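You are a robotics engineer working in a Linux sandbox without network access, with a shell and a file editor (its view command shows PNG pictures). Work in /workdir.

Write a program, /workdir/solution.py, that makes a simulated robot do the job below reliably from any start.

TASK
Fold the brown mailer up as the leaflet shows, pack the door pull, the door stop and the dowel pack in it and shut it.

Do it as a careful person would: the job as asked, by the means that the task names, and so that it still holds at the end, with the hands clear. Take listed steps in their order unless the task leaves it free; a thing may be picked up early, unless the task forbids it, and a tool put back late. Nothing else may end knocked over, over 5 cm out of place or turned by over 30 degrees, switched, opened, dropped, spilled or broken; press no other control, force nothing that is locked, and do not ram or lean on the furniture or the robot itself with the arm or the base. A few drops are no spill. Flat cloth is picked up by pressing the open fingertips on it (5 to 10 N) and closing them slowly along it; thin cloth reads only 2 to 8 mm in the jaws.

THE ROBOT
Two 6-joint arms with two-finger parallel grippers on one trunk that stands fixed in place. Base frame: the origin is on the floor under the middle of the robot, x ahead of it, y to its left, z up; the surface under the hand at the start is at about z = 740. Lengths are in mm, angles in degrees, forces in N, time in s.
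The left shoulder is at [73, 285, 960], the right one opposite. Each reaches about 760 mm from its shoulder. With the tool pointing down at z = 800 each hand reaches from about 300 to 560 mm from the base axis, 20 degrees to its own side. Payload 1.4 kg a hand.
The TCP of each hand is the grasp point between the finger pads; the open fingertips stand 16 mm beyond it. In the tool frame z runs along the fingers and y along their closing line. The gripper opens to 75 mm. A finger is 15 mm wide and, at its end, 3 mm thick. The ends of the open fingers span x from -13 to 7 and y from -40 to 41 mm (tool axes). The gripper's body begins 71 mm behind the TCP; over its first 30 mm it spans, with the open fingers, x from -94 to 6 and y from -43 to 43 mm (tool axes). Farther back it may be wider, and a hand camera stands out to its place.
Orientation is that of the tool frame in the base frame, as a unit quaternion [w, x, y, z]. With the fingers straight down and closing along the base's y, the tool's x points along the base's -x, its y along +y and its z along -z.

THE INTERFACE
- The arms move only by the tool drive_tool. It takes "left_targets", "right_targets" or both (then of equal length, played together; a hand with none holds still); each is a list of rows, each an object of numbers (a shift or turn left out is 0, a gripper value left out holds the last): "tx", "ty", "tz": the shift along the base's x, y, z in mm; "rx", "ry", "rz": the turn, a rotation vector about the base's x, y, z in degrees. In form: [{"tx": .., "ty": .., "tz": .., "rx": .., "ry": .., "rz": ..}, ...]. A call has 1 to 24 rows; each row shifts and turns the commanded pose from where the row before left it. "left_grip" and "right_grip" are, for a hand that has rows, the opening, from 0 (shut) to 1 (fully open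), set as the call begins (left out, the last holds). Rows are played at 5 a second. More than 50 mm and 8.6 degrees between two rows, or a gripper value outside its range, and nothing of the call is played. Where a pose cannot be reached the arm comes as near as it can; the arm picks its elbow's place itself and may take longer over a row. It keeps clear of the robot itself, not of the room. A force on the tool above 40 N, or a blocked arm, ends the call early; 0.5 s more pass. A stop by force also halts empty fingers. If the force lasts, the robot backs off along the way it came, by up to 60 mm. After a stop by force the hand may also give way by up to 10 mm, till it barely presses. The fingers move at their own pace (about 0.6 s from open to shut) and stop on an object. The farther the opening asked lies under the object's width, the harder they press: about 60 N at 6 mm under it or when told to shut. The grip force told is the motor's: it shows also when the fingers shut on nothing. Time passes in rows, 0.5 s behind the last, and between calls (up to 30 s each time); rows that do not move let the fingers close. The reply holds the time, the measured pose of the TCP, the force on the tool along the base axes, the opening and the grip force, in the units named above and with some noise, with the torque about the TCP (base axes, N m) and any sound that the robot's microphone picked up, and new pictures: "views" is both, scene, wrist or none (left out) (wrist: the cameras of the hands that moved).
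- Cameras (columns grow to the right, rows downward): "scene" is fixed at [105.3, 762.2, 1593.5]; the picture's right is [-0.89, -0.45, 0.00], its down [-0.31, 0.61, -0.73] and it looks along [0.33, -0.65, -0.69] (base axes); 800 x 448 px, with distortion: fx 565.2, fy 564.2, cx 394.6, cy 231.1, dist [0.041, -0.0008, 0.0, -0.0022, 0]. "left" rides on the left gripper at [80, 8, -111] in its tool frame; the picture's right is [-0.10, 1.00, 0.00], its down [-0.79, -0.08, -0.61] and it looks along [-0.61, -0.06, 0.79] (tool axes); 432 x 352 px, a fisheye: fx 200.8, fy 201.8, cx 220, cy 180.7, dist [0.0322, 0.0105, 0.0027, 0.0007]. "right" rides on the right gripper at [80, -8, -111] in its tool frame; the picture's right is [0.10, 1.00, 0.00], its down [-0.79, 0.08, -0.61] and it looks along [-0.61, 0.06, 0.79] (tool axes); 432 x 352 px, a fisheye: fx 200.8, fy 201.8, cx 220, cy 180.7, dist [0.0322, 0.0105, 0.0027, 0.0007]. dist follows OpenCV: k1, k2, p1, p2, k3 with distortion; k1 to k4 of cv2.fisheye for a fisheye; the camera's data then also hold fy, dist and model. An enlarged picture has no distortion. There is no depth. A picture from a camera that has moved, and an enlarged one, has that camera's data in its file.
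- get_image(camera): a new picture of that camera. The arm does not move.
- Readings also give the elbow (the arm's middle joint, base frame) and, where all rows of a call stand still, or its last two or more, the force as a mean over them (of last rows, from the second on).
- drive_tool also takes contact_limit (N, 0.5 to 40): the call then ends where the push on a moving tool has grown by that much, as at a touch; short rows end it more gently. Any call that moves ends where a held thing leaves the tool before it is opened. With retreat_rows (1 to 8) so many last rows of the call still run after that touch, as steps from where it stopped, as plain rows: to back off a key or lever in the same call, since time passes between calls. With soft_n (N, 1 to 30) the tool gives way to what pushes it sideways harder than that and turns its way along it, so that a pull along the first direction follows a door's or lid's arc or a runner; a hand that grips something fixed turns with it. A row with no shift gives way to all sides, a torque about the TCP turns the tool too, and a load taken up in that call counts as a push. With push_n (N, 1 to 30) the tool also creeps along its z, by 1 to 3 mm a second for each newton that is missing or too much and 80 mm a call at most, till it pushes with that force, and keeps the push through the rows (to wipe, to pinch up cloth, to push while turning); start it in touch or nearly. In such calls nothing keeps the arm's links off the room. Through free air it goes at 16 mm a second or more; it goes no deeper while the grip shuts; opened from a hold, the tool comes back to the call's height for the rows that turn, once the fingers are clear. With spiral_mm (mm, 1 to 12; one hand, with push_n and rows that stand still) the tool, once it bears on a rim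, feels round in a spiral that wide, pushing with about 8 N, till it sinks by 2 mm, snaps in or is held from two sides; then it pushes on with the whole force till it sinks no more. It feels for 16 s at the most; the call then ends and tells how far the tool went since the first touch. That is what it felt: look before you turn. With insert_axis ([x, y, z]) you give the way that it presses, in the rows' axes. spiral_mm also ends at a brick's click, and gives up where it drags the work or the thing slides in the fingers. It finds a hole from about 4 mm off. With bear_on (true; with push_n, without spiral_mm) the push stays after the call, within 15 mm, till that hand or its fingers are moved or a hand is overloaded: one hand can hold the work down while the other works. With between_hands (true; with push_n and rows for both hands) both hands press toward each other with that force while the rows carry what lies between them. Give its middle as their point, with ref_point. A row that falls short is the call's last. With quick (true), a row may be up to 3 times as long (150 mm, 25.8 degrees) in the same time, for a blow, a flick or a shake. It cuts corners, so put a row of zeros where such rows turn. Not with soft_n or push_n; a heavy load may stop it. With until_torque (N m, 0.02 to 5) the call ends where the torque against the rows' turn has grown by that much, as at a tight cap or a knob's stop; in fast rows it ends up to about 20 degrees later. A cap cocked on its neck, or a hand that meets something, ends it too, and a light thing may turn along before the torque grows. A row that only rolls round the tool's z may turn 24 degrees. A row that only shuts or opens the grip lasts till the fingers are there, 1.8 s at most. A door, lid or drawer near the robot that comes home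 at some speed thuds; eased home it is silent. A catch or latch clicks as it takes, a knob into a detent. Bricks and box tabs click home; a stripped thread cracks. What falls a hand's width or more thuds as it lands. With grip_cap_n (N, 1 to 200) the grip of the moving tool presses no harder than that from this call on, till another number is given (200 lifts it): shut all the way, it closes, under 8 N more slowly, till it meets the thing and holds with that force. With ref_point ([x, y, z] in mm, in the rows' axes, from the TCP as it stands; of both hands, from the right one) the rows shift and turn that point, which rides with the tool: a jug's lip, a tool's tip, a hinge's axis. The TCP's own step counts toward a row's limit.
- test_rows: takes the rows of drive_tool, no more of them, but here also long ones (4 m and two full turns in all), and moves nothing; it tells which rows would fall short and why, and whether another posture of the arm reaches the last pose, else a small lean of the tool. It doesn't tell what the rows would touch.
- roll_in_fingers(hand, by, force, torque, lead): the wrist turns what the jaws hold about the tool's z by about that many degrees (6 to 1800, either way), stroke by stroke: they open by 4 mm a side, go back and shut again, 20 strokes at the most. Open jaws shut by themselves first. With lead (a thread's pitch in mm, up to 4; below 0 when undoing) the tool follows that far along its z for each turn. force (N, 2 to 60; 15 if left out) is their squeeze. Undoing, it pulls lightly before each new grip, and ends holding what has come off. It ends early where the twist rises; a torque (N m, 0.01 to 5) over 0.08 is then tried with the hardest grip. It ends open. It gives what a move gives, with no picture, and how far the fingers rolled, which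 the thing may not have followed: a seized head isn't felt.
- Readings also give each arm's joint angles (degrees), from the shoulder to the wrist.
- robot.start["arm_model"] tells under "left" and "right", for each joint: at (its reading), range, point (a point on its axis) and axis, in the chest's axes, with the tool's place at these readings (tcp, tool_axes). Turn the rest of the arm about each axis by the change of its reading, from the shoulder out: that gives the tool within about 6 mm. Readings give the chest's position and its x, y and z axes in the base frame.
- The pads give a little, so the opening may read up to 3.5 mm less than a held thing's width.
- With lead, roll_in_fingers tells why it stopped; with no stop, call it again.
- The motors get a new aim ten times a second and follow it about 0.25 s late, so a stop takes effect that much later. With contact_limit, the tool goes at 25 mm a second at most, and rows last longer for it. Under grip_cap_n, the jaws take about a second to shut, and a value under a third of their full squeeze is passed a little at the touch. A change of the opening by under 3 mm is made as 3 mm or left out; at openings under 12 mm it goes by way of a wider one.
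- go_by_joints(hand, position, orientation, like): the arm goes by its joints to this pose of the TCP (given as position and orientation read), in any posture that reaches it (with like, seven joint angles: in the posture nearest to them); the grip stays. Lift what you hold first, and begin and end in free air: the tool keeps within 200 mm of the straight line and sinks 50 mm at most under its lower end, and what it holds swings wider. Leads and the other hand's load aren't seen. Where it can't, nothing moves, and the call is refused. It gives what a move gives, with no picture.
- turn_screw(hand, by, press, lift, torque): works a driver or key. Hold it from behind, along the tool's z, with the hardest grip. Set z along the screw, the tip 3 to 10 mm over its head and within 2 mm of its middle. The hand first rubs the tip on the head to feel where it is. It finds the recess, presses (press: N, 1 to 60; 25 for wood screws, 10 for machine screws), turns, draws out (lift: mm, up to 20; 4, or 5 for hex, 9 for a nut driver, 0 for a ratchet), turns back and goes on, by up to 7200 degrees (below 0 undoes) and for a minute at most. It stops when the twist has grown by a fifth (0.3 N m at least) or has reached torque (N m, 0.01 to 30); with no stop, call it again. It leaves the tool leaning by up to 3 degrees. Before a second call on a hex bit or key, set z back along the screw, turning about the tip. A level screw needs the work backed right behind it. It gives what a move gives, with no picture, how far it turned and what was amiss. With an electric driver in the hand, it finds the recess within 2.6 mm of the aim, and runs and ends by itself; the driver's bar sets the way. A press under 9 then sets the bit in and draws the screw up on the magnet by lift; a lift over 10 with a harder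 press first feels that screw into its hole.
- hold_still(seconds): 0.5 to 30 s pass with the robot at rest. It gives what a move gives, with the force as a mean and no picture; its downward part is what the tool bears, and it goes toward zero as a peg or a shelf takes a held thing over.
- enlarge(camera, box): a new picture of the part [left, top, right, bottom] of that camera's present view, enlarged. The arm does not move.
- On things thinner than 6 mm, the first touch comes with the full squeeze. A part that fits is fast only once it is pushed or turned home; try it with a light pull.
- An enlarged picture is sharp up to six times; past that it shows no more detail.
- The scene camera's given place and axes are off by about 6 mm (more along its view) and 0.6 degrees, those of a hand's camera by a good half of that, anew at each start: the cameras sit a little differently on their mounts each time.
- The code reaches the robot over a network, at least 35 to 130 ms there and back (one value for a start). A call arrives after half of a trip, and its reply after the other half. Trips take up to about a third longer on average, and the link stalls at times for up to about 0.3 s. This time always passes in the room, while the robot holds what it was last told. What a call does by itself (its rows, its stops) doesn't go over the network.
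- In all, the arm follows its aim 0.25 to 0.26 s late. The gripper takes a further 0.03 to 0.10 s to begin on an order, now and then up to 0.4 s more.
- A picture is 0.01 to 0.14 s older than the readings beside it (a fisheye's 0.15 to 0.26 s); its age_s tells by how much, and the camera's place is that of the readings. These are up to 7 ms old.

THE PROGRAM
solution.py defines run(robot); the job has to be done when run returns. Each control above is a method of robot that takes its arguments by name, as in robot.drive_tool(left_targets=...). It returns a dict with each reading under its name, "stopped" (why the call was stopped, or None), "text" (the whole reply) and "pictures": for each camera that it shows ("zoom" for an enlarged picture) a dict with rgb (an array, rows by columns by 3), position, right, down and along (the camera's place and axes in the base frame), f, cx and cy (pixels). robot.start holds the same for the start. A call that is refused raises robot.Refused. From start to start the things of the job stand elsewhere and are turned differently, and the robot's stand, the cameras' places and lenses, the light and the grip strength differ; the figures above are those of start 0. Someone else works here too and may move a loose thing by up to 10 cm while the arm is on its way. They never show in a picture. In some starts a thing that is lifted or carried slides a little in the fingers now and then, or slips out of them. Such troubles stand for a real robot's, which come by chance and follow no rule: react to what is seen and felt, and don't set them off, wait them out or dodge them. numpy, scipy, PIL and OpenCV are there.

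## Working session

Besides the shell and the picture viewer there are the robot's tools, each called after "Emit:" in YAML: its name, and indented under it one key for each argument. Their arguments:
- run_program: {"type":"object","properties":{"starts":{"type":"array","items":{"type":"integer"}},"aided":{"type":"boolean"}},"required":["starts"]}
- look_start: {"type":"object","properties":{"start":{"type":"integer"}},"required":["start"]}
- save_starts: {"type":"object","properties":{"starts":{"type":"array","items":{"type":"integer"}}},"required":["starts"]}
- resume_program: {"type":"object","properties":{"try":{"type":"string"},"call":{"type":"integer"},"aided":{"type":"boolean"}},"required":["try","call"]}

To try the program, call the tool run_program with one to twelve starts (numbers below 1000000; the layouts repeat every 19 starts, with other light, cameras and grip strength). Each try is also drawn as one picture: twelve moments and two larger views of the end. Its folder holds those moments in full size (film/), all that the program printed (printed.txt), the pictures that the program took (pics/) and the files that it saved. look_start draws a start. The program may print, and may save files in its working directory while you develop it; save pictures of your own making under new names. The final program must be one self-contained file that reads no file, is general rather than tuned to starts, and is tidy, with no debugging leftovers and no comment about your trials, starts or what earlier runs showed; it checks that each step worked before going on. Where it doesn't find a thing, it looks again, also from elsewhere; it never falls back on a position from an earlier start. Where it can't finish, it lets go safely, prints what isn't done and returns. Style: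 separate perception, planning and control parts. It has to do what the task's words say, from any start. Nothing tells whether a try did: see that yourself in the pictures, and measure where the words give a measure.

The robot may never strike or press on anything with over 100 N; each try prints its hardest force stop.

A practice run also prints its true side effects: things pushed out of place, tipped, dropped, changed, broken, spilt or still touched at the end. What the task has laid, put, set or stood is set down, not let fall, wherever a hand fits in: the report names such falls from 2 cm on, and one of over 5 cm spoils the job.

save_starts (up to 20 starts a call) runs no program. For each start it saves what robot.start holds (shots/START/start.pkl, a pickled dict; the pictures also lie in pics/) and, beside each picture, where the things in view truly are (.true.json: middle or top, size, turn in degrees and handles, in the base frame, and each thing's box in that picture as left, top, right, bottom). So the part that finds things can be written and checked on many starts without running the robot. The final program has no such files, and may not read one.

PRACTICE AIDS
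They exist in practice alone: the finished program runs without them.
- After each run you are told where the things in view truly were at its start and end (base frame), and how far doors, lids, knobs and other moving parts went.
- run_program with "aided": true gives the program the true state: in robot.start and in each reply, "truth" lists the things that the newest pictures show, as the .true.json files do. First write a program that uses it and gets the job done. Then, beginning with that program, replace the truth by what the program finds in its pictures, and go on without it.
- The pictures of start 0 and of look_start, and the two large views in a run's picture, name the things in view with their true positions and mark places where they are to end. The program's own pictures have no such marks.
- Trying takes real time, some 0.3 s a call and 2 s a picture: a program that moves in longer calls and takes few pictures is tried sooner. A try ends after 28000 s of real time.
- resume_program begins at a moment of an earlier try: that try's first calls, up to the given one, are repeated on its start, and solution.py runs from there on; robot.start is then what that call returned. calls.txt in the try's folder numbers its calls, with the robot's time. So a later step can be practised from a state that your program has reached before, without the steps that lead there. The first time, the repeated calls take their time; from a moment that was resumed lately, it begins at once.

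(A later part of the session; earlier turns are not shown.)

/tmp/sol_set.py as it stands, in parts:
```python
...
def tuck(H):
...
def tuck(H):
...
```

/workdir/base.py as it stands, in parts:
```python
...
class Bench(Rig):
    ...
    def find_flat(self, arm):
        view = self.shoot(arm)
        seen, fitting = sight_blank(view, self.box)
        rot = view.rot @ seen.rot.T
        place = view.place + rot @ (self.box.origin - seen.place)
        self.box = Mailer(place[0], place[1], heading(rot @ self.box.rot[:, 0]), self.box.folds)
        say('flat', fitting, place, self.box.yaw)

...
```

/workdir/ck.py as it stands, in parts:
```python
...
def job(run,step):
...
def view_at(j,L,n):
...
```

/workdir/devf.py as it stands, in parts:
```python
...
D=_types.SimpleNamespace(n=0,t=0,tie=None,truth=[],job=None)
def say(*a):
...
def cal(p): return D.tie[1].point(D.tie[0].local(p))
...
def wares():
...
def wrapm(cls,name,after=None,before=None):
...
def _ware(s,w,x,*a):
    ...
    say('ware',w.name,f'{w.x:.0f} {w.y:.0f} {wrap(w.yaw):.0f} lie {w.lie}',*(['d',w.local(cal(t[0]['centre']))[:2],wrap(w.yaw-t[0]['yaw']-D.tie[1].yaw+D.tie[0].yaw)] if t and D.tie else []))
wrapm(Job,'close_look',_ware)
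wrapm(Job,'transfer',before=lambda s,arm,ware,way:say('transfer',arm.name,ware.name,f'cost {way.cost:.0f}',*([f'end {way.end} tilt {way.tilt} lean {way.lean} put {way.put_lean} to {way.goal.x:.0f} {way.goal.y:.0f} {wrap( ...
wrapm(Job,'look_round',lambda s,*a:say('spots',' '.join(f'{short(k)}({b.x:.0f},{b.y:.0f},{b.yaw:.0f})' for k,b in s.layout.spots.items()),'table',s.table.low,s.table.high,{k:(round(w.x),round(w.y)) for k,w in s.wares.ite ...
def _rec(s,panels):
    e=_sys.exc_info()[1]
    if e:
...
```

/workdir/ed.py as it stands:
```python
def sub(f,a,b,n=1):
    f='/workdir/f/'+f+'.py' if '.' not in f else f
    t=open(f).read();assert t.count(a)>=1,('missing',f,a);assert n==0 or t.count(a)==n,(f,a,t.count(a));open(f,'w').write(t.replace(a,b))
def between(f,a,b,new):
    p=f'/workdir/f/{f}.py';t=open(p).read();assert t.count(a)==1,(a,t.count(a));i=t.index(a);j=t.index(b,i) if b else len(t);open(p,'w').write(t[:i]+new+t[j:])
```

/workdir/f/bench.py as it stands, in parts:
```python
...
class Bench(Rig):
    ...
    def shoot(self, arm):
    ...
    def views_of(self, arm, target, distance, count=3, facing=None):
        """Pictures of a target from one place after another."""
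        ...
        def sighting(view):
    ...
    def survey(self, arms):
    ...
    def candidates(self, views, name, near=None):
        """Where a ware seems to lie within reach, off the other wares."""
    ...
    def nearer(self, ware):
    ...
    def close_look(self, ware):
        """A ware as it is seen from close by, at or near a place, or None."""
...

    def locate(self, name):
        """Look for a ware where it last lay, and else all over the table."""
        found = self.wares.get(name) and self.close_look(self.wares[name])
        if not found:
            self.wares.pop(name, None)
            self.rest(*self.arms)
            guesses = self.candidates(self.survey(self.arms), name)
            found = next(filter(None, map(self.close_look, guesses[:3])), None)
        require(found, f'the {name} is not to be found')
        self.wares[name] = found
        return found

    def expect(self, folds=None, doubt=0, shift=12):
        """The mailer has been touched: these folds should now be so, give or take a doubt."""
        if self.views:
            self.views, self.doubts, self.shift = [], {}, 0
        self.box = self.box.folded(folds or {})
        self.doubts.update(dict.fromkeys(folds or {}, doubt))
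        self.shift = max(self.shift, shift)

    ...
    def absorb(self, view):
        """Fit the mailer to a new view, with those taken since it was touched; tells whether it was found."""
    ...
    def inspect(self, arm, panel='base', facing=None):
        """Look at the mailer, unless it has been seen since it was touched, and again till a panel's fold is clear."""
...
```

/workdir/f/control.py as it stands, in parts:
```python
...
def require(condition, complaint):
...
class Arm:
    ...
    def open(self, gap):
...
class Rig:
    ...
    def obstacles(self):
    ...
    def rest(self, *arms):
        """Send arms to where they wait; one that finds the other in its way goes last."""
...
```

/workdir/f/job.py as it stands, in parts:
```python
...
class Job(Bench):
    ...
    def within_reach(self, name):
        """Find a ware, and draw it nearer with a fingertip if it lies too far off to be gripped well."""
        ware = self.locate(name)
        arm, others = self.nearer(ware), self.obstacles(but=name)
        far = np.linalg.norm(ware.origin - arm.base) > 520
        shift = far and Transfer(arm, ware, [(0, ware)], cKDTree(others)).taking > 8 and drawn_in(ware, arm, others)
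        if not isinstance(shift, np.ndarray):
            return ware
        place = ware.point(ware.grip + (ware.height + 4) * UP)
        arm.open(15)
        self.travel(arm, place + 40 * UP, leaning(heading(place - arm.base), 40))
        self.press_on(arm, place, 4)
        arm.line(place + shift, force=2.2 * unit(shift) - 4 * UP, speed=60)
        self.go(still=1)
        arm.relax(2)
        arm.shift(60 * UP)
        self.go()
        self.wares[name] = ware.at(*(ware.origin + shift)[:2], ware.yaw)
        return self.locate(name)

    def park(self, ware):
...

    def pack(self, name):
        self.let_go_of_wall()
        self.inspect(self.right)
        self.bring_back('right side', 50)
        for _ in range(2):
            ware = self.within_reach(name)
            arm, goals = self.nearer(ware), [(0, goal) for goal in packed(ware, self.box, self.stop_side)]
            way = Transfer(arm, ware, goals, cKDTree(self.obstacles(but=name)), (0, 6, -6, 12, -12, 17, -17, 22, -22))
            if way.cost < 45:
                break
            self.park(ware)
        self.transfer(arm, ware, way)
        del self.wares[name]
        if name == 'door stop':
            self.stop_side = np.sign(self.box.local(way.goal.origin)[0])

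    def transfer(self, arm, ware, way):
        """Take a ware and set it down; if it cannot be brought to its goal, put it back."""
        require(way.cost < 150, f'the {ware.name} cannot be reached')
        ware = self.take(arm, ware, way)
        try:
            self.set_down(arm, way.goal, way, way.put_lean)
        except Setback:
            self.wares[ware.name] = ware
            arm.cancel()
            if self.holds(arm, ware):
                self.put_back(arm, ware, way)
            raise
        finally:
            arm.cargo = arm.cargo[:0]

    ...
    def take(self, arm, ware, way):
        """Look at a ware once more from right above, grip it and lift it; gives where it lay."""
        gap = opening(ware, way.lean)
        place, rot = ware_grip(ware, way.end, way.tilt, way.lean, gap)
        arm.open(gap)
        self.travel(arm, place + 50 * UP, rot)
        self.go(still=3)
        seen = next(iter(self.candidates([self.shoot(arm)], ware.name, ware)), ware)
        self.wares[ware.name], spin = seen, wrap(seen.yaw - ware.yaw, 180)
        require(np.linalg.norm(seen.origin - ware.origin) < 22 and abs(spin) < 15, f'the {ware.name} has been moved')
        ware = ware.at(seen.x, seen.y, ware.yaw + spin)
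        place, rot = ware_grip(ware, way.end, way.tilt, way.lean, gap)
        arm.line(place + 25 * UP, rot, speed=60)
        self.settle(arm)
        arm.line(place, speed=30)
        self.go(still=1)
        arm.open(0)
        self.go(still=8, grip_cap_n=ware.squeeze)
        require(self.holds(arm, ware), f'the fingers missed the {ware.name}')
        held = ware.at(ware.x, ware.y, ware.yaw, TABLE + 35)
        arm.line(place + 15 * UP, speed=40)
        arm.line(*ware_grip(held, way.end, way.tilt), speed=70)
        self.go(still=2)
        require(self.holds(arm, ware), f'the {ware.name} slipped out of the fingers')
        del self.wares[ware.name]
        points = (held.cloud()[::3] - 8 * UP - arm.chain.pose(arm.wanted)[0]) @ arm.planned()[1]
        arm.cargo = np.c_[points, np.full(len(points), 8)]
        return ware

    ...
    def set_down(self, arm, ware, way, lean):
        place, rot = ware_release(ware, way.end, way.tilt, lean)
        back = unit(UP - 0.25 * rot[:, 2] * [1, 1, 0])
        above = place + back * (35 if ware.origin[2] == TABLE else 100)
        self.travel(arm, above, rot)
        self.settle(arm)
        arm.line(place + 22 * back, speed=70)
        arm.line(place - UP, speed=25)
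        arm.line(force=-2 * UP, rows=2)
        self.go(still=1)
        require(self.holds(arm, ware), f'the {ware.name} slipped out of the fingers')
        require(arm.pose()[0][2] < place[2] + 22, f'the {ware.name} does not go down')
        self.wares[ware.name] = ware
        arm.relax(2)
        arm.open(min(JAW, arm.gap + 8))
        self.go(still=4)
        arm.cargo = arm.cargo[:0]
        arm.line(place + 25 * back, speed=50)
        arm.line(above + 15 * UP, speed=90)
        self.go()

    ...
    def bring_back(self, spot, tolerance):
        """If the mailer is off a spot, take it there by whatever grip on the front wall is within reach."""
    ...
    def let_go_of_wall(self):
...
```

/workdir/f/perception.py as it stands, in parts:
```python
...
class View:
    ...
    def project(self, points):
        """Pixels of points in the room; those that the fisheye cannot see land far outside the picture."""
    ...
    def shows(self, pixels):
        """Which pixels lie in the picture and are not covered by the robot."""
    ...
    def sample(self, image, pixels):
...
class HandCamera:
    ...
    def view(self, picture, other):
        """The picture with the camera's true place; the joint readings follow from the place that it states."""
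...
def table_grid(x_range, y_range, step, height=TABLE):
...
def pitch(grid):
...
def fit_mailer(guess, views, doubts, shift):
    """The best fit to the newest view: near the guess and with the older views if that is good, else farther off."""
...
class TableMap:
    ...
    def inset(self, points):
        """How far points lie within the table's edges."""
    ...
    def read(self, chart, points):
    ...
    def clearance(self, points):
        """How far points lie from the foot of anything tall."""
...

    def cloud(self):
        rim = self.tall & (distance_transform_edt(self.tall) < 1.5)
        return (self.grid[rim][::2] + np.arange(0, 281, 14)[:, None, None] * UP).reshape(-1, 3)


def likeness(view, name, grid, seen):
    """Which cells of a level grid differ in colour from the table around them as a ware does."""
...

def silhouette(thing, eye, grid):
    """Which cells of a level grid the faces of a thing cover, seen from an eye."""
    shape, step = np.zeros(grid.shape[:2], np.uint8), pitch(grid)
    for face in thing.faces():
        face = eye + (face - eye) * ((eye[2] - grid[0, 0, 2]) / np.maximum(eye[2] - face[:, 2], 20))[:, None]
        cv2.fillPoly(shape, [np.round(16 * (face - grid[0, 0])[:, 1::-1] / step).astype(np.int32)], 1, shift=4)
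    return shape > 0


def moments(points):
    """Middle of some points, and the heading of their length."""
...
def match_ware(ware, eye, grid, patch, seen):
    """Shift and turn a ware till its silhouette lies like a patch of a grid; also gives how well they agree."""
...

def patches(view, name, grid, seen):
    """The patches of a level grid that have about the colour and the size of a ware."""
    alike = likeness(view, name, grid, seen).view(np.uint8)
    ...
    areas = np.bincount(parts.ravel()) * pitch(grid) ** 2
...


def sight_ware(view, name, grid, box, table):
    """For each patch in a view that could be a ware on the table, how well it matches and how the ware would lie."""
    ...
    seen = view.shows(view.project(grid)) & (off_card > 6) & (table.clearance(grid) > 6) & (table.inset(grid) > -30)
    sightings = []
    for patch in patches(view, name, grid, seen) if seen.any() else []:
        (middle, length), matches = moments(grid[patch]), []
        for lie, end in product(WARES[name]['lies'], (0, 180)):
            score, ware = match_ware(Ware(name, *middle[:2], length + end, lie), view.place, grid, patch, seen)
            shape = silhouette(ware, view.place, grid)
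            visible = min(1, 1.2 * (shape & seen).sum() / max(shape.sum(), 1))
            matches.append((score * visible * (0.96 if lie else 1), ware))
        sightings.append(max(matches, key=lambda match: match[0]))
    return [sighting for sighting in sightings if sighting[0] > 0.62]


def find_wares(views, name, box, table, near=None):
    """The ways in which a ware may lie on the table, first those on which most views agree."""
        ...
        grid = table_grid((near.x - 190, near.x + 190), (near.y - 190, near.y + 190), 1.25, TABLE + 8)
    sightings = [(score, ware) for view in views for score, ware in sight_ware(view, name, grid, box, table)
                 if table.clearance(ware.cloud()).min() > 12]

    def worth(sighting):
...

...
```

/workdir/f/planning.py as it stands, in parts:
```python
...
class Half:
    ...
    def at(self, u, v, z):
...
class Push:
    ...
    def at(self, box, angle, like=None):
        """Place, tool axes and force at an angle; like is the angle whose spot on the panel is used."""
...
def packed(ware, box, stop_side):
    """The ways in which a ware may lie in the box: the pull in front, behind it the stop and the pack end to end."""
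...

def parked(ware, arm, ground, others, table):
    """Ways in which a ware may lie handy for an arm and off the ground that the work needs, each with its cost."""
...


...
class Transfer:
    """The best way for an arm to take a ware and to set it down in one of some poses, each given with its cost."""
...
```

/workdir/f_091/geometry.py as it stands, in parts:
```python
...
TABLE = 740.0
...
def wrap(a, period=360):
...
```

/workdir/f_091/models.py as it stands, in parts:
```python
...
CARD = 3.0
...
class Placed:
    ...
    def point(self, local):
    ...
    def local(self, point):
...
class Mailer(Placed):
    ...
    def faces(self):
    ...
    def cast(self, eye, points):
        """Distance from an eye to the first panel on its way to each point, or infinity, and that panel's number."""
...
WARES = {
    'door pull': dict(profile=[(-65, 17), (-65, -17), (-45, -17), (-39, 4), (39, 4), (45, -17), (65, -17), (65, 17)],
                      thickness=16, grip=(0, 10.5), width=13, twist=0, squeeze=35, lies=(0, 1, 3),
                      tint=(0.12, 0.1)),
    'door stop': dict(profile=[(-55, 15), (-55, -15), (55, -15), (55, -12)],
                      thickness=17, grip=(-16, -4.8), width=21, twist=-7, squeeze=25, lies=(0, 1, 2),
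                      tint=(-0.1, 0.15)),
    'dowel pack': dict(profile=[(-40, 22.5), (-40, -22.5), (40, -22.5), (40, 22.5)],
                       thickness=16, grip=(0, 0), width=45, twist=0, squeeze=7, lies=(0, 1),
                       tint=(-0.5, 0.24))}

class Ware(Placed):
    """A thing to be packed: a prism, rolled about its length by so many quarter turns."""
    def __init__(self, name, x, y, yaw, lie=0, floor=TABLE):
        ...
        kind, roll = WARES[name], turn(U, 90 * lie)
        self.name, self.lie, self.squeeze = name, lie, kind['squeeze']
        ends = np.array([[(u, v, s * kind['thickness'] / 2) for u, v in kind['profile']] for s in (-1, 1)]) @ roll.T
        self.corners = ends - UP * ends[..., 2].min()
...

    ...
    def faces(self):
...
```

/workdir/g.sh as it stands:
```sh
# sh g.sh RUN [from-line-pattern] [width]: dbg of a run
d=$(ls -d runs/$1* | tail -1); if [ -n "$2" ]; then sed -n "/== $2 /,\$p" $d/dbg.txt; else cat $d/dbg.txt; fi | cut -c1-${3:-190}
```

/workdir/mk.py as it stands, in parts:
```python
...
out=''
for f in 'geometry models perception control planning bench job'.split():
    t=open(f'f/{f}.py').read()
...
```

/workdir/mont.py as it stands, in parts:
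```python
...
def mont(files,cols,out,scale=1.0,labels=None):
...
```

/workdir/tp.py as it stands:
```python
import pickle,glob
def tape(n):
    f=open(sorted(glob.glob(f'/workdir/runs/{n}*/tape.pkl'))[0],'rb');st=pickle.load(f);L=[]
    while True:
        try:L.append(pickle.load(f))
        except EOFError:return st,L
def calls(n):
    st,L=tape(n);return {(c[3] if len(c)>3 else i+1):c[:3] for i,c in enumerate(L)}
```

```bash
cd /workdir && python3 - <<'EOF'
from tp import calls
for run,a,b in (('091_start32',360,406),('091_start19',410,456)):
    L=calls(run)
    print([ (n,L[n][1].get('camera')) for n in range(a,b) if L[n][0]=='get_image'])
EOF
sh g.sh 091_start32 16 | grep 'see\|ware\|==' | cut -c1-120 | head -14
```

```text
[(362, 'scene'), (366, 'right'), (368, 'right'), (382, 'scene'), (386, 'right'), (388, 'right'), (401, 'scene'), (403, 'right')]
[(411, 'scene'), (415, 'right'), (417, 'right'), (431, 'scene'), (434, 'right'), (436, 'right'), (452, 'scene'), (454, 'right')]
[341] == 16 pack the door pull  t=846 cpu=43
[343] see q 0.98 442 21 -87 d [0.2 3.6] 0.4 
[346] ware door pull 452 484 56 lie 0 d [ 2. -3.] 1.2
[348] ware door pull 454 488 55 lie 0 d [-2.  -3.8] 0.7
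[362] == 17 pack the door stop  t=892 cpu=45
[366] ware door stop 290 -409 -59 lie 0 d [ 0.8 -0.5] -0.6
[368] ware door stop 289 -408 -59 lie 0 d [1.5 0.5] -0.2
[382] == 18 pack the dowel pack  t=937 cpu=46
[386] ware dowel pack 650 -389 120 lie 0 d [2.5 2.3] -179.1
[388] ware dowel pack 650 -389 119 lie 0 d [2.4 2.3] -180.0
[401] == 19 shut the lid  t=989 cpu=49
[403] see Lw/2 Rw/37 lid/65 q 0.95 444 23 -87 d [-1.6  5.1] 0.7 
[407] see Lw/19 Rw/38 lid/123 q 0.90 443 22 -87 d [-0.2  4.1] 0.7 Rw=-4(0)
[418] see tuck/28 q 0.93 525 17 -86 d [-0.1  2.2] -0.3 lid=41(39) Rw=93(88) Lw=90(89)
```

```bash
cd /workdir && python3 - <<'EOF'
from ck import *
from mont import mont
import cv2
ims=[];lab=[]
for run,n in (('091_start32',403),('091_start19',454)):
    j=job(run,19);L=calls(run);v=view_at(j,L,n)
    ims+=[v.picture['rgb'][...,::-1].copy(),cv2.applyColorMap(np.clip(128+400*v.redness,0,255).astype(np.uint8),cv2.COLORMAP_JET),cv2.applyColorMap(np.clip(60+400*v.yellowness,0,255).astype(np.uint8),cv2.COLORMAP_JET)];lab+=[run,'red','yellow']
mont(ims,3,'tmp/m.png',1.05,lab)
EOF
```

```text
(no output)
```

View /workdir/tmp/m.png

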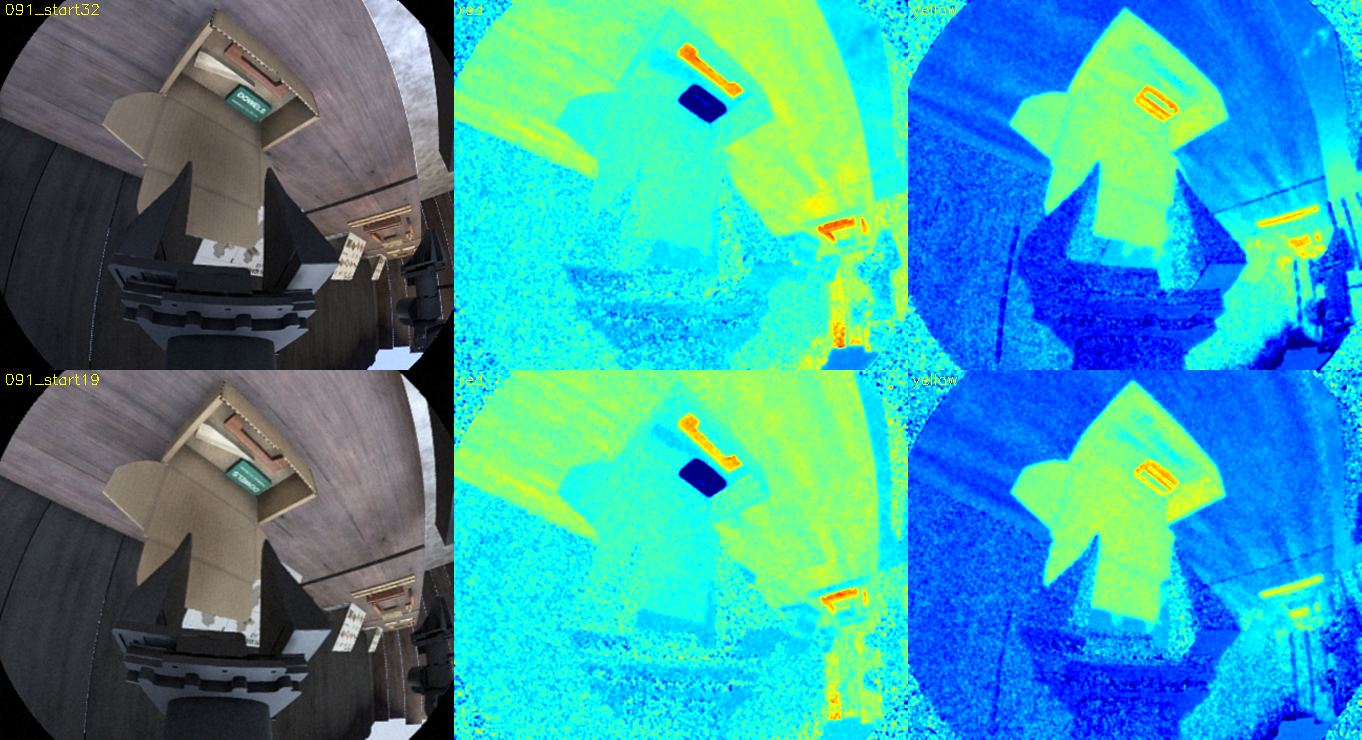

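```bash
cd /workdir && cat > t_b.py <<'EOF'
from ck import *
from mont import mont
import cv2
ims=[];lab=[]
for run,n,nt in (('091_start32',403,401),('091_start19',454,452),('091_start19',462,456),('091_start19',469,464)):
    j=job(run,19);L=calls(run);v=view_at(j,L,n)
    fit=fit_mailer(j.box,[v],{'lid':20},12);box=fit.box;v=fit.views[-1]
    grid=table_grid((box.x-130,box.x+130),(box.y-130,box.y+130),1.25,TABLE+CARD+8)
    loc=box.local(grid);d,k=box.cast(v.place,grid.reshape(-1,3))
    seen=((d>np.linalg.norm(grid.reshape(-1,3)-v.place,axis=1)).reshape(grid.shape[:2]))&(np.abs(loc[...,:2])<(97,61)).all(-1)&v.shows(v.project(grid))
    px=v.project(grid);ch=[v.sample(im,px) for im in (v.redness,v.yellowness,v.brightness)]
    ch=[c-np.median(c[seen]) for c in ch]
    print(run,n,'cam',box.local(v.place),'seen',seen.sum()*1.25**2/(194*122))
    ims+=[cv2.applyColorMap(np.clip(128+s*c*seen,0,255).astype(np.uint8),cv2.COLORMAP_JET) for c,s in zip(ch,(400,800,200))];lab+=['r','y','b']
    for t in L[nt][2]['truth']:
        if t['name'] in WARES:
            p=cal(t['centre']);w=Ware(t['name'],p[0],p[1],t['yaw']+D.tie[1].yaw-D.tie[0].yaw,0,TABLE+CARD)
            m=cv2.erode(silhouette(w,v.place,grid).view(np.uint8),np.ones((5,5),np.uint8)).astype(bool)&seen
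            print('  ',t['name'],m.sum(),[round(float(np.median(c[m])),3) for c in ch])
mont(ims,6,'tmp/m.png',1.1,lab)
EOF
python3 t_b.py
```

```text
091_start32 403 cam [ 135.1 -155.8  327.6] seen 0.8238972452256211
   door pull 1563 [0.188, -0.04, -0.149]
   door stop 1411 [-0.022, -0.013, 0.341]
   dowel pack 2680 [-0.416, 0.09, 0.062]
091_start19 454 cam [ 151.9 -146.1  326.5] seen 0.8231050363359811
   door pull 1657 [0.176, -0.03, -0.178]
   dowel pack 2686 [-0.413, 0.084, 0.077]
091_start19 462 cam [ 149.6 -146.5  325. ] seen 0.8234351233733311
   door pull 1743 [0.174, -0.032, -0.151]
   door stop 1455 [-0.024, -0.024, 0.429]
   dowel pack 2699 [-0.428, 0.092, 0.078]
091_start19 469 cam [ 151.4 -147.9  324.6] seen 0.8188139048504309
   door pull 1770 [0.174, -0.028, -0.158]
   door stop 1453 [-0.022, -0.022, 0.394]
   dowel pack 2730 [-0.426, 0.092, 0.069]
```

View /workdir/tmp/m.png

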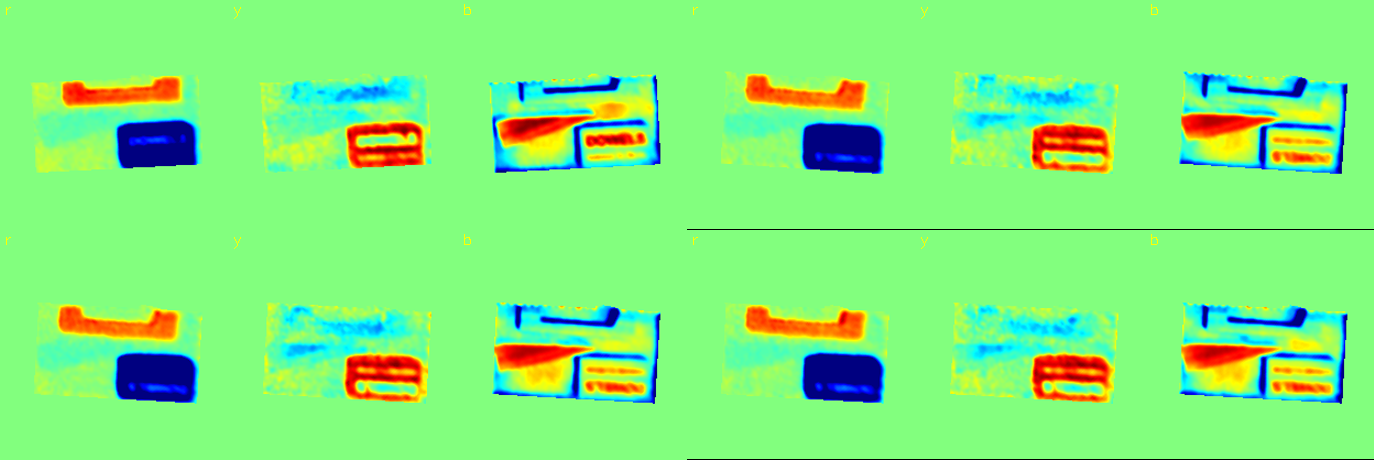

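```bash
cd /workdir && cat > e6.py <<'EOF'
from ed import *
M='models'
sub(M,"tint=(0.12, 0.1))","tint=(0.12, 0.1), on_card=((0.09, -1), (1, 1)))")
sub(M,"tint=(-0.1, 0.15))","tint=(-0.1, 0.15), on_card=((-0.09, 0.2), (0.06, 1)))")
sub(M,"tint=(-0.5, 0.24))","tint=(-0.5, 0.24), on_card=((-1, -1), (-0.2, 1)))")
sub(M,"        self.name, self.lie, self.squeeze = name, lie, kind['squeeze']\n","        self.name, self.lie, self.squeeze, self.packed = name, lie, kind['squeeze'], floor == TABLE + CARD\n")
P='perception'
between(P,'def patches(view, name, grid, seen):','def find_wares(','''def sight_ware(view, name, grid, seen, alike, floor=TABLE):
    """For each patch of cells that has the colour and size of a ware, how well it matches and how that would lie."""
    parts = label(cv2.morphologyEx(alike.view(np.uint8), cv2.MORPH_CLOSE, np.ones((3, 3), np.uint8)))[0]
    areas = np.bincount(parts.ravel()) * pitch(grid) ** 2
    for patch in (binary_fill_holes(parts == i) & seen for i in range(1, len(areas)) if 600 < areas[i] < 12000):
        (middle, length), matches = moments(grid[patch]), []
        for lie, end in product(WARES[name]['lies'], (0, 180)):
            score, ware = match_ware(Ware(name, *middle[:2], length + end, lie, floor), view.place, grid, patch, seen)
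            shape = silhouette(ware, view.place, grid)
            visible = min(1, 1.2 * (shape & seen).sum() / max(shape.sum(), 1))
            matches.append((score * visible * (0.96 if lie else 1), ware))
        yield max(matches, key=lambda match: match[0])


def find_packed(view, name, box):
    """How a ware lies in the open box, told from the card by its redness and brightness, or None."""
    grid = table_grid((box.x - 130, box.x + 130), (box.y - 130, box.y + 130), 1.25, TABLE + CARD + 8)
    pixels, first_hit = view.project(grid), box.cast(view.place, grid.reshape(-1, 3))[0].reshape(grid.shape[:2])
    seen = view.shows(pixels) & (first_hit > np.linalg.norm(grid - view.place, axis=-1))
    seen &= (np.abs(box.local(grid)[..., :2]) < (99, 62)).all(-1)
    if not seen.any():
        return None
    contrast = np.stack([view.sample(image, pixels) for image in (view.redness, view.brightness)], -1)
    contrast -= np.median(contrast[seen], 0)
    low, high = WARES[name]['on_card']
    sightings = sight_ware(view, name, grid, seen, seen & ((low < contrast) & (contrast < high)).all(-1), TABLE + CARD)
    return max([(0.45, None), *sightings], key=lambda sighting: sighting[0])[1]


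''')
sub(P,'''    sightings = [(score, ware) for view in views for score, ware in sight_ware(view, name, grid, box, table)
                 if table.clearance(ware.cloud()).min() > 12]
''','''    sightings = []
    for view in views:
        off_card = distance_transform_edt(~silhouette(box, view.place, grid)) * pitch(grid)
        seen = view.shows(view.project(grid)) & (off_card > 6) & (table.clearance(grid) > 6) & (table.inset(grid) > -30)
        if seen.any():
            found = sight_ware(view, name, grid, seen, likeness(view, name, grid, seen))
            sightings += [(score, ware) for score, ware in found
                          if score > 0.62 and table.clearance(ware.cloud()).min() > 12]
''')
B='bench'
between(B,"    def locate(self, name):","    def expect(self",'''    def look_inside(self, name):
        """A ware as it is seen in the open box, or None."""
        self.expect()
        self.rest(self.left)
        for view in self.views_of(self.right, self.box.origin, 360, 2):
            found = self.absorb(view) and find_packed(view, name, self.box)
            if found:
                return found
        return None

    def look_about(self, name):
        """A ware as it is seen somewhere on the table, or None."""
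        self.rest(*self.arms)
        guesses = self.candidates(self.survey(self.arms), name)
        return next(filter(None, map(self.close_look, guesses[:3])), None)

    def locate(self, name):
        """Look for a ware where it last lay, and else in the box and all over the table."""
        last = self.wares.get(name)
        found = last and not last.packed and self.close_look(last)
        if not found:
            self.wares.pop(name, None)
            found = self.locked and self.look_inside(name) or self.look_about(name)
        require(found, f'the {name} is not to be found')
        self.wares[name] = found
        return found

''')
J='job'
between(J,"    def pack(self, name):","    def transfer(self",'''    def pack(self, name):
        self.let_go_of_wall()
        self.inspect(self.right)
        self.bring_back('right side', 50)
        for _ in range(2):
            ware = self.within_reach(name)
            arm, goals = self.nearer(ware), [(0, goal) for goal in packed(ware, self.box, self.stop_side)]
            way = Transfer(arm, ware, goals, cKDTree(self.obstacles(but=name)), (0, 6, -6, 12, -12, 17, -17, 22, -22))
            if way.cost < 45 or ware.packed:
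                break
            self.park(ware)
        if way.cost < 45 or not ware.packed:
            self.transfer(arm, ware, way)
            ware = self.wares[name] = self.look_inside(name) or self.look_about(name) or way.goal
            require(ware.packed and clear_of_flaps(ware, self.box), f'the {name} does not lie well in the box')
        del self.wares[name]
        if name == 'door stop':
            self.stop_side = np.sign(self.box.local(ware.point(ware.grip))[0])

''')
sub(J,"        seen = next(iter(self.candidates([self.shoot(arm)], ware.name, ware)), ware)\n","""        view = self.shoot(arm)
        seen = [find_packed(view, ware.name, self.box)] if ware.packed else self.candidates([view], ware.name, ware)
        seen = next(filter(None, seen), ware)
""")
sub(J,"        ware = ware.at(seen.x, seen.y, ware.yaw + spin)\n","        ware = ware.at(seen.x, seen.y, ware.yaw + spin, ware.origin[2])\n")
sub(J,"above = place + back * (35 if ware.origin[2] == TABLE else 100)","above = place + back * (100 if ware.packed else 35)")
sub(J,"        far = np.linalg.norm(ware.origin - arm.base) > 520\n","        far = np.linalg.norm(ware.origin - arm.base) > 520 and not ware.packed\n")
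sub('planning',"def parked(ware",'''def clear_of_flaps(ware, box):
    """Whether a packed ware leaves room along the walls for the wings and the tuck."""
    u, v, _ = box.local(ware.point(ware.corners)).T
    return np.abs(u).max() < 94 and v.min() > -56


def parked(ware''')
sub('devf.py',"wrapm(Job,'close_look',_ware)","""wrapm(Job,'close_look',_ware)
def _ins(s,w,x,*a):
    _ware(s,w,x)
    if w:c=s.box.local(w.point(w.corners)).reshape(-1,3);say('  inside: u',c[:,0].min(),c[:,0].max(),'v',c[:,1].min(),c[:,1].max())
wrapm(Job,'look_inside',_ins)""")
EOF
python3 e6.py && python3 mk.py && cat > t_b.py <<'EOF'
from ck import *
for run,n,nt in (('091_start32',403,401),('091_start19',454,456),('091_start19',462,456),('091_start19',469,464),('094',403,421)):
    j=job(run,19);L=calls(run);v=view_at(j,L,n)
    fit=fit_mailer(j.box,[v],{'lid':20},12);box=fit.box
    print(run,n,box.local(v.place))
    for t in L[nt][2]['truth']:
        if t['name'] in WARES:
            w=find_packed(v,t['name'],box);p=cal(t['centre'])
            if w is None:print('  ',t['name'],None);continue
            c=box.local(w.point(w.corners)).reshape(-1,3)
            print('  ',t['name'],w.lie,box.local(w.origin)[:2],'err',(w.origin-p)[:2]@box.rot[:2,:2],round(wrap(w.yaw-t['yaw']-D.tie[1].yaw+D.tie[0].yaw)),c.min(0),c.max(0))
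EOF
python3 t_b.py
```

```text
091_start32 403 [ 135.1 -155.8  328. ]
   door pull 0 [ -6.4 -30.7] err [2.1 6.6] 0 [-71.6 -48.5   3. ] [ 58.8 -13.   19. ]
   door stop 0 [19.2  2.5] err [-12.4   7.2] 3 [-37.8  -2.2   3. ] [76.2 33.  20. ]
   dowel pack 0 [-46.   38.9] err [-1.5  9.9] 2 [-86.4  15.6   3. ] [-5.5 62.2 19. ]
091_start19 454 [ 151.9 -146.1  327. ]
   door pull 0 [  0.2 -27.5] err [2. 8.] -1 [-65.2 -46.1   3. ] [65.6 -8.9 19. ]
   door stop 0 [42.1  6.9] err [8.7 9.6] -3 [-14.8   5.1   3. ] [99.1 34.3 20. ]
   dowel pack 0 [-48.9  36.5] err [-1.5  9.7] 180 [-89.3  13.2   3. ] [-8.4 59.8 19. ]
091_start19 462 [ 149.6 -146.5  325.4]
   door pull 0 [ -2.2 -27.8] err [-3.1  5.1] 0 [-67.4 -45.7   3. ] [63.1 -9.8 19. ]
   door stop 2 [62.3 11.9] err [25.8 12.3] 160 [6.3 1.  3. ] [118.2  30.9  20. ]
   dowel pack 0 [-48.9  36.7] err [-4.8  7. ] -179 [-89.8  12.6   3. ] [-8.  60.9 19. ]
091_start19 469 [ 151.4 -147.9  325. ]
   door pull 0 [ -1.9 -28.1] err [-2.8  5. ] 0 [-67.2 -46.1   3. ] [ 63.4 -10.   19. ]
   door stop 0 [61.1 25.6] err [24.7 26.2] 177 [ 4.1 -1.4  3. ] [118.   27.8  20. ]
   dowel pack 0 [-48.6  36.4] err [-4.4  6.8] -178 [-89.6  12.    3. ] [-7.6 60.7 19. ]
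094 403 [-285.   -78.4  213. ]
   door pull 3 [ 47.1 -34.9] err [ 45.  -82.3] 168 [-18.3 -54.6   3. ] [112.5 -15.1  37. ]
   door stop 0 [57.2  4.9] err [ 14.7 -79.2] -3 [0.2 3.3 3. ] [114.2  32.6  20. ]
   dowel pack None
```

```bash
cd /workdir && cat > e7.py <<'EOF'
from ed import *
M='models'
sub(M,"on_card=((0.09, -1), (1, 1)))","on_card=(0.18, 0))")
sub(M,"on_card=((-0.09, 0.2), (0.06, 1)))","on_card=(0, 0.36))")
sub(M,"on_card=((-1, -1), (-0.2, 1)))","on_card=(-0.42, 0))")
P='perception'
old=open('f_091/perception.py').read()
i=old.index('def patches(view');t=old[i:]
between(P,'def sight_ware(',None,t+'''

def find_packed(view, name, box):
    """How a ware lies in the open box, or None: where its shape stands out most from the card around it."""
    grid = table_grid((box.x - 130, box.x + 130), (box.y - 130, box.y + 130), 2, TABLE + CARD + 12)
    pixels, first_hit = view.project(grid), box.cast(view.place, grid.reshape(-1, 3))[0].reshape(grid.shape[:2])
    seen = view.shows(pixels) & (first_hit > np.linalg.norm(grid - view.place, axis=-1))
    seen &= (np.abs(box.local(grid)[..., :2]) < (99, 62)).all(-1)
    if not seen.any():
        return None
    contrast = np.stack([view.sample(image, pixels) for image in (view.redness, view.brightness)], -1)
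    contrast -= np.median(contrast[seen], 0)
    mark = np.array(WARES[name]['on_card'])
    by_light = bool(mark[1])
    signal = np.clip(contrast @ mark / (mark @ mark), -0.3, 1.3) * ~(by_light & (np.abs(contrast[..., 0]) > 0.09))

    def summed(image, shape):
        return cv2.filter2D((image * seen).astype(np.float32), -1, shape.astype(np.float32), borderType=0)

    best, middle = (0.4, None), grid[len(grid) // 2, len(grid) // 2]
    for lie, yaw in product(WARES[name]['lies'], range(0, 360, 4)):
        ware = Ware(name, *middle[:2], yaw, lie, TABLE + CARD)
        shape = silhouette(ware.top() if by_light else ware.faces(), view.place, grid)
        ring = (distance_transform_edt(~shape) < 3.5) & ~shape
        score = (summed(signal, shape) / np.maximum(summed(1, shape), 0.8 * shape.sum())
                 - summed(signal, ring) / np.maximum(summed(1, ring), 0.4 * ring.sum())) * (0.95 if lie % 2 else 1)
        if score.max() > best[0]:
            best = score.max(), ware.at(*grid.reshape(-1, 3)[score.argmax(), :2], yaw, TABLE + CARD)
    return best[1]
''')
sub(P,'''def silhouette(thing, eye, grid):
    """Which cells of a level grid the faces of a thing cover, seen from an eye."""''','''def silhouette(faces, eye, grid):
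    """Which cells of a level grid some faces cover, seen from an eye."""''')
sub(P,"    for face in thing.faces():\n        face = eye","    for face in faces:\n        face = eye")
sub(P,"silhouette(ware, ","silhouette(ware.faces(), ",0)
sub(P,"silhouette(box, ","silhouette(box.faces(), ",0)
sub(M,"    def cloud(self):\n        low, high = self.corners","""    def top(self):
        return [max(self.faces(), key=lambda face: face[:, 2].mean() + np.ptp(face[:, :2], axis=0).sum() / 5)]

    def cloud(self):
        low, high = self.corners""")
EOF
python3 e7.py && grep -n "silhouette(" f/*.py | cut -c1-150 && python3 mk.py && time python3 t_b.py
```

```text
f/perception.py:534:def silhouette(faces, eye, grid):
f/perception.py:552:        shape = silhouette(ware.faces(), eye, grid) & seen
f/perception.py:557:    shape = silhouette(ware.faces(), eye, grid) & seen
f/perception.py:571:    off_card = distance_transform_edt(~silhouette(box.faces(), view.place, grid)) * pitch(grid)
f/perception.py:578:            shape = silhouette(ware.faces(), view.place, grid)
f/perception.py:625:        shape = silhouette(ware.top() if by_light else ware.faces(), view.place, grid)
091_start32 403 [ 135.1 -155.8  328. ]
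   door pull 0 [ -9.6 -31.5] err [-1.2  5.8] 0 [-74.9 -49.6   3. ] [ 55.6 -13.5  19. ]
   door stop 2 [30.7 12.4] err [-0.9 17.2] -15 [-24.6  -3.5   3. ] [85.9 26.5 20. ]
   dowel pack 0 [-44.2  36.3] err [0.3 7.4] 0 [-84.6  13.2   3. ] [-3.8 59.5 19. ]
091_start19 454 [ 151.9 -146.1  327. ]
   door pull 0 [ -2.2 -28.2] err [-0.4  7.2] -2 [-67.8 -47.8   3. ] [63.4 -8.6 19. ]
   door stop 2 [31.2 14. ] err [-2.3 16.7] -15 [-23.5  -2.6   3. ] [86.6 30.7 20. ]
   dowel pack 0 [-48.4  34.9] err [-1.   8.1] -180 [-89.   11.3   3. ] [-7.7 58.6 19. ]
091_start19 462 [ 149.6 -146.5  325.4]
   door pull 0 [ -2.4 -28.2] err [-3.4  4.7] -2 [-68.1 -48.3   3. ] [63.3 -8.1 19. ]
   door stop 2 [29.3 13.7] err [-7.2 14.1] -15 [-25.5  -2.5   3. ] [84.6 29.9 20. ]
   dowel pack 0 [-48.1  35.3] err [-3.9  5.6] -180 [-88.6  11.9   3. ] [-7.6 58.7 19. ]
091_start19 469 [ 151.4 -147.9  325. ]
   door pull 0 [ -2.4 -28.2] err [-3.3  4.9] -2 [-68.2 -48.3   3. ] [63.3 -8.1 19. ]
   door stop 2 [29.3 13.7] err [-7.1 14.3] -15 [-25.5  -2.5   3. ] [84.6 29.9 20. ]
   dowel pack 0 [-48.1  35.3] err [-3.9  5.8] -180 [-88.5  12.    3. ] [-7.6 58.7 19. ]
094 403 [-285.   -78.4  213. ]
   door pull 0 [ -3.7 -31.9] err [ -5.8 -79.3] -2 [-69. -50.   3.] [ 61.6 -13.7  19. ]
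   door stop 0 [32.  -1.7] err [-10.5 -85.7] -1 [-25.1  -4.3   3. ] [89. 27. 20.]
   dowel pack None
real	0m28.138s
user	0m28.159s
sys	0m0.176s
```

```bash
cd /workdir && python3 mk.py
```

```text
(no output)
```

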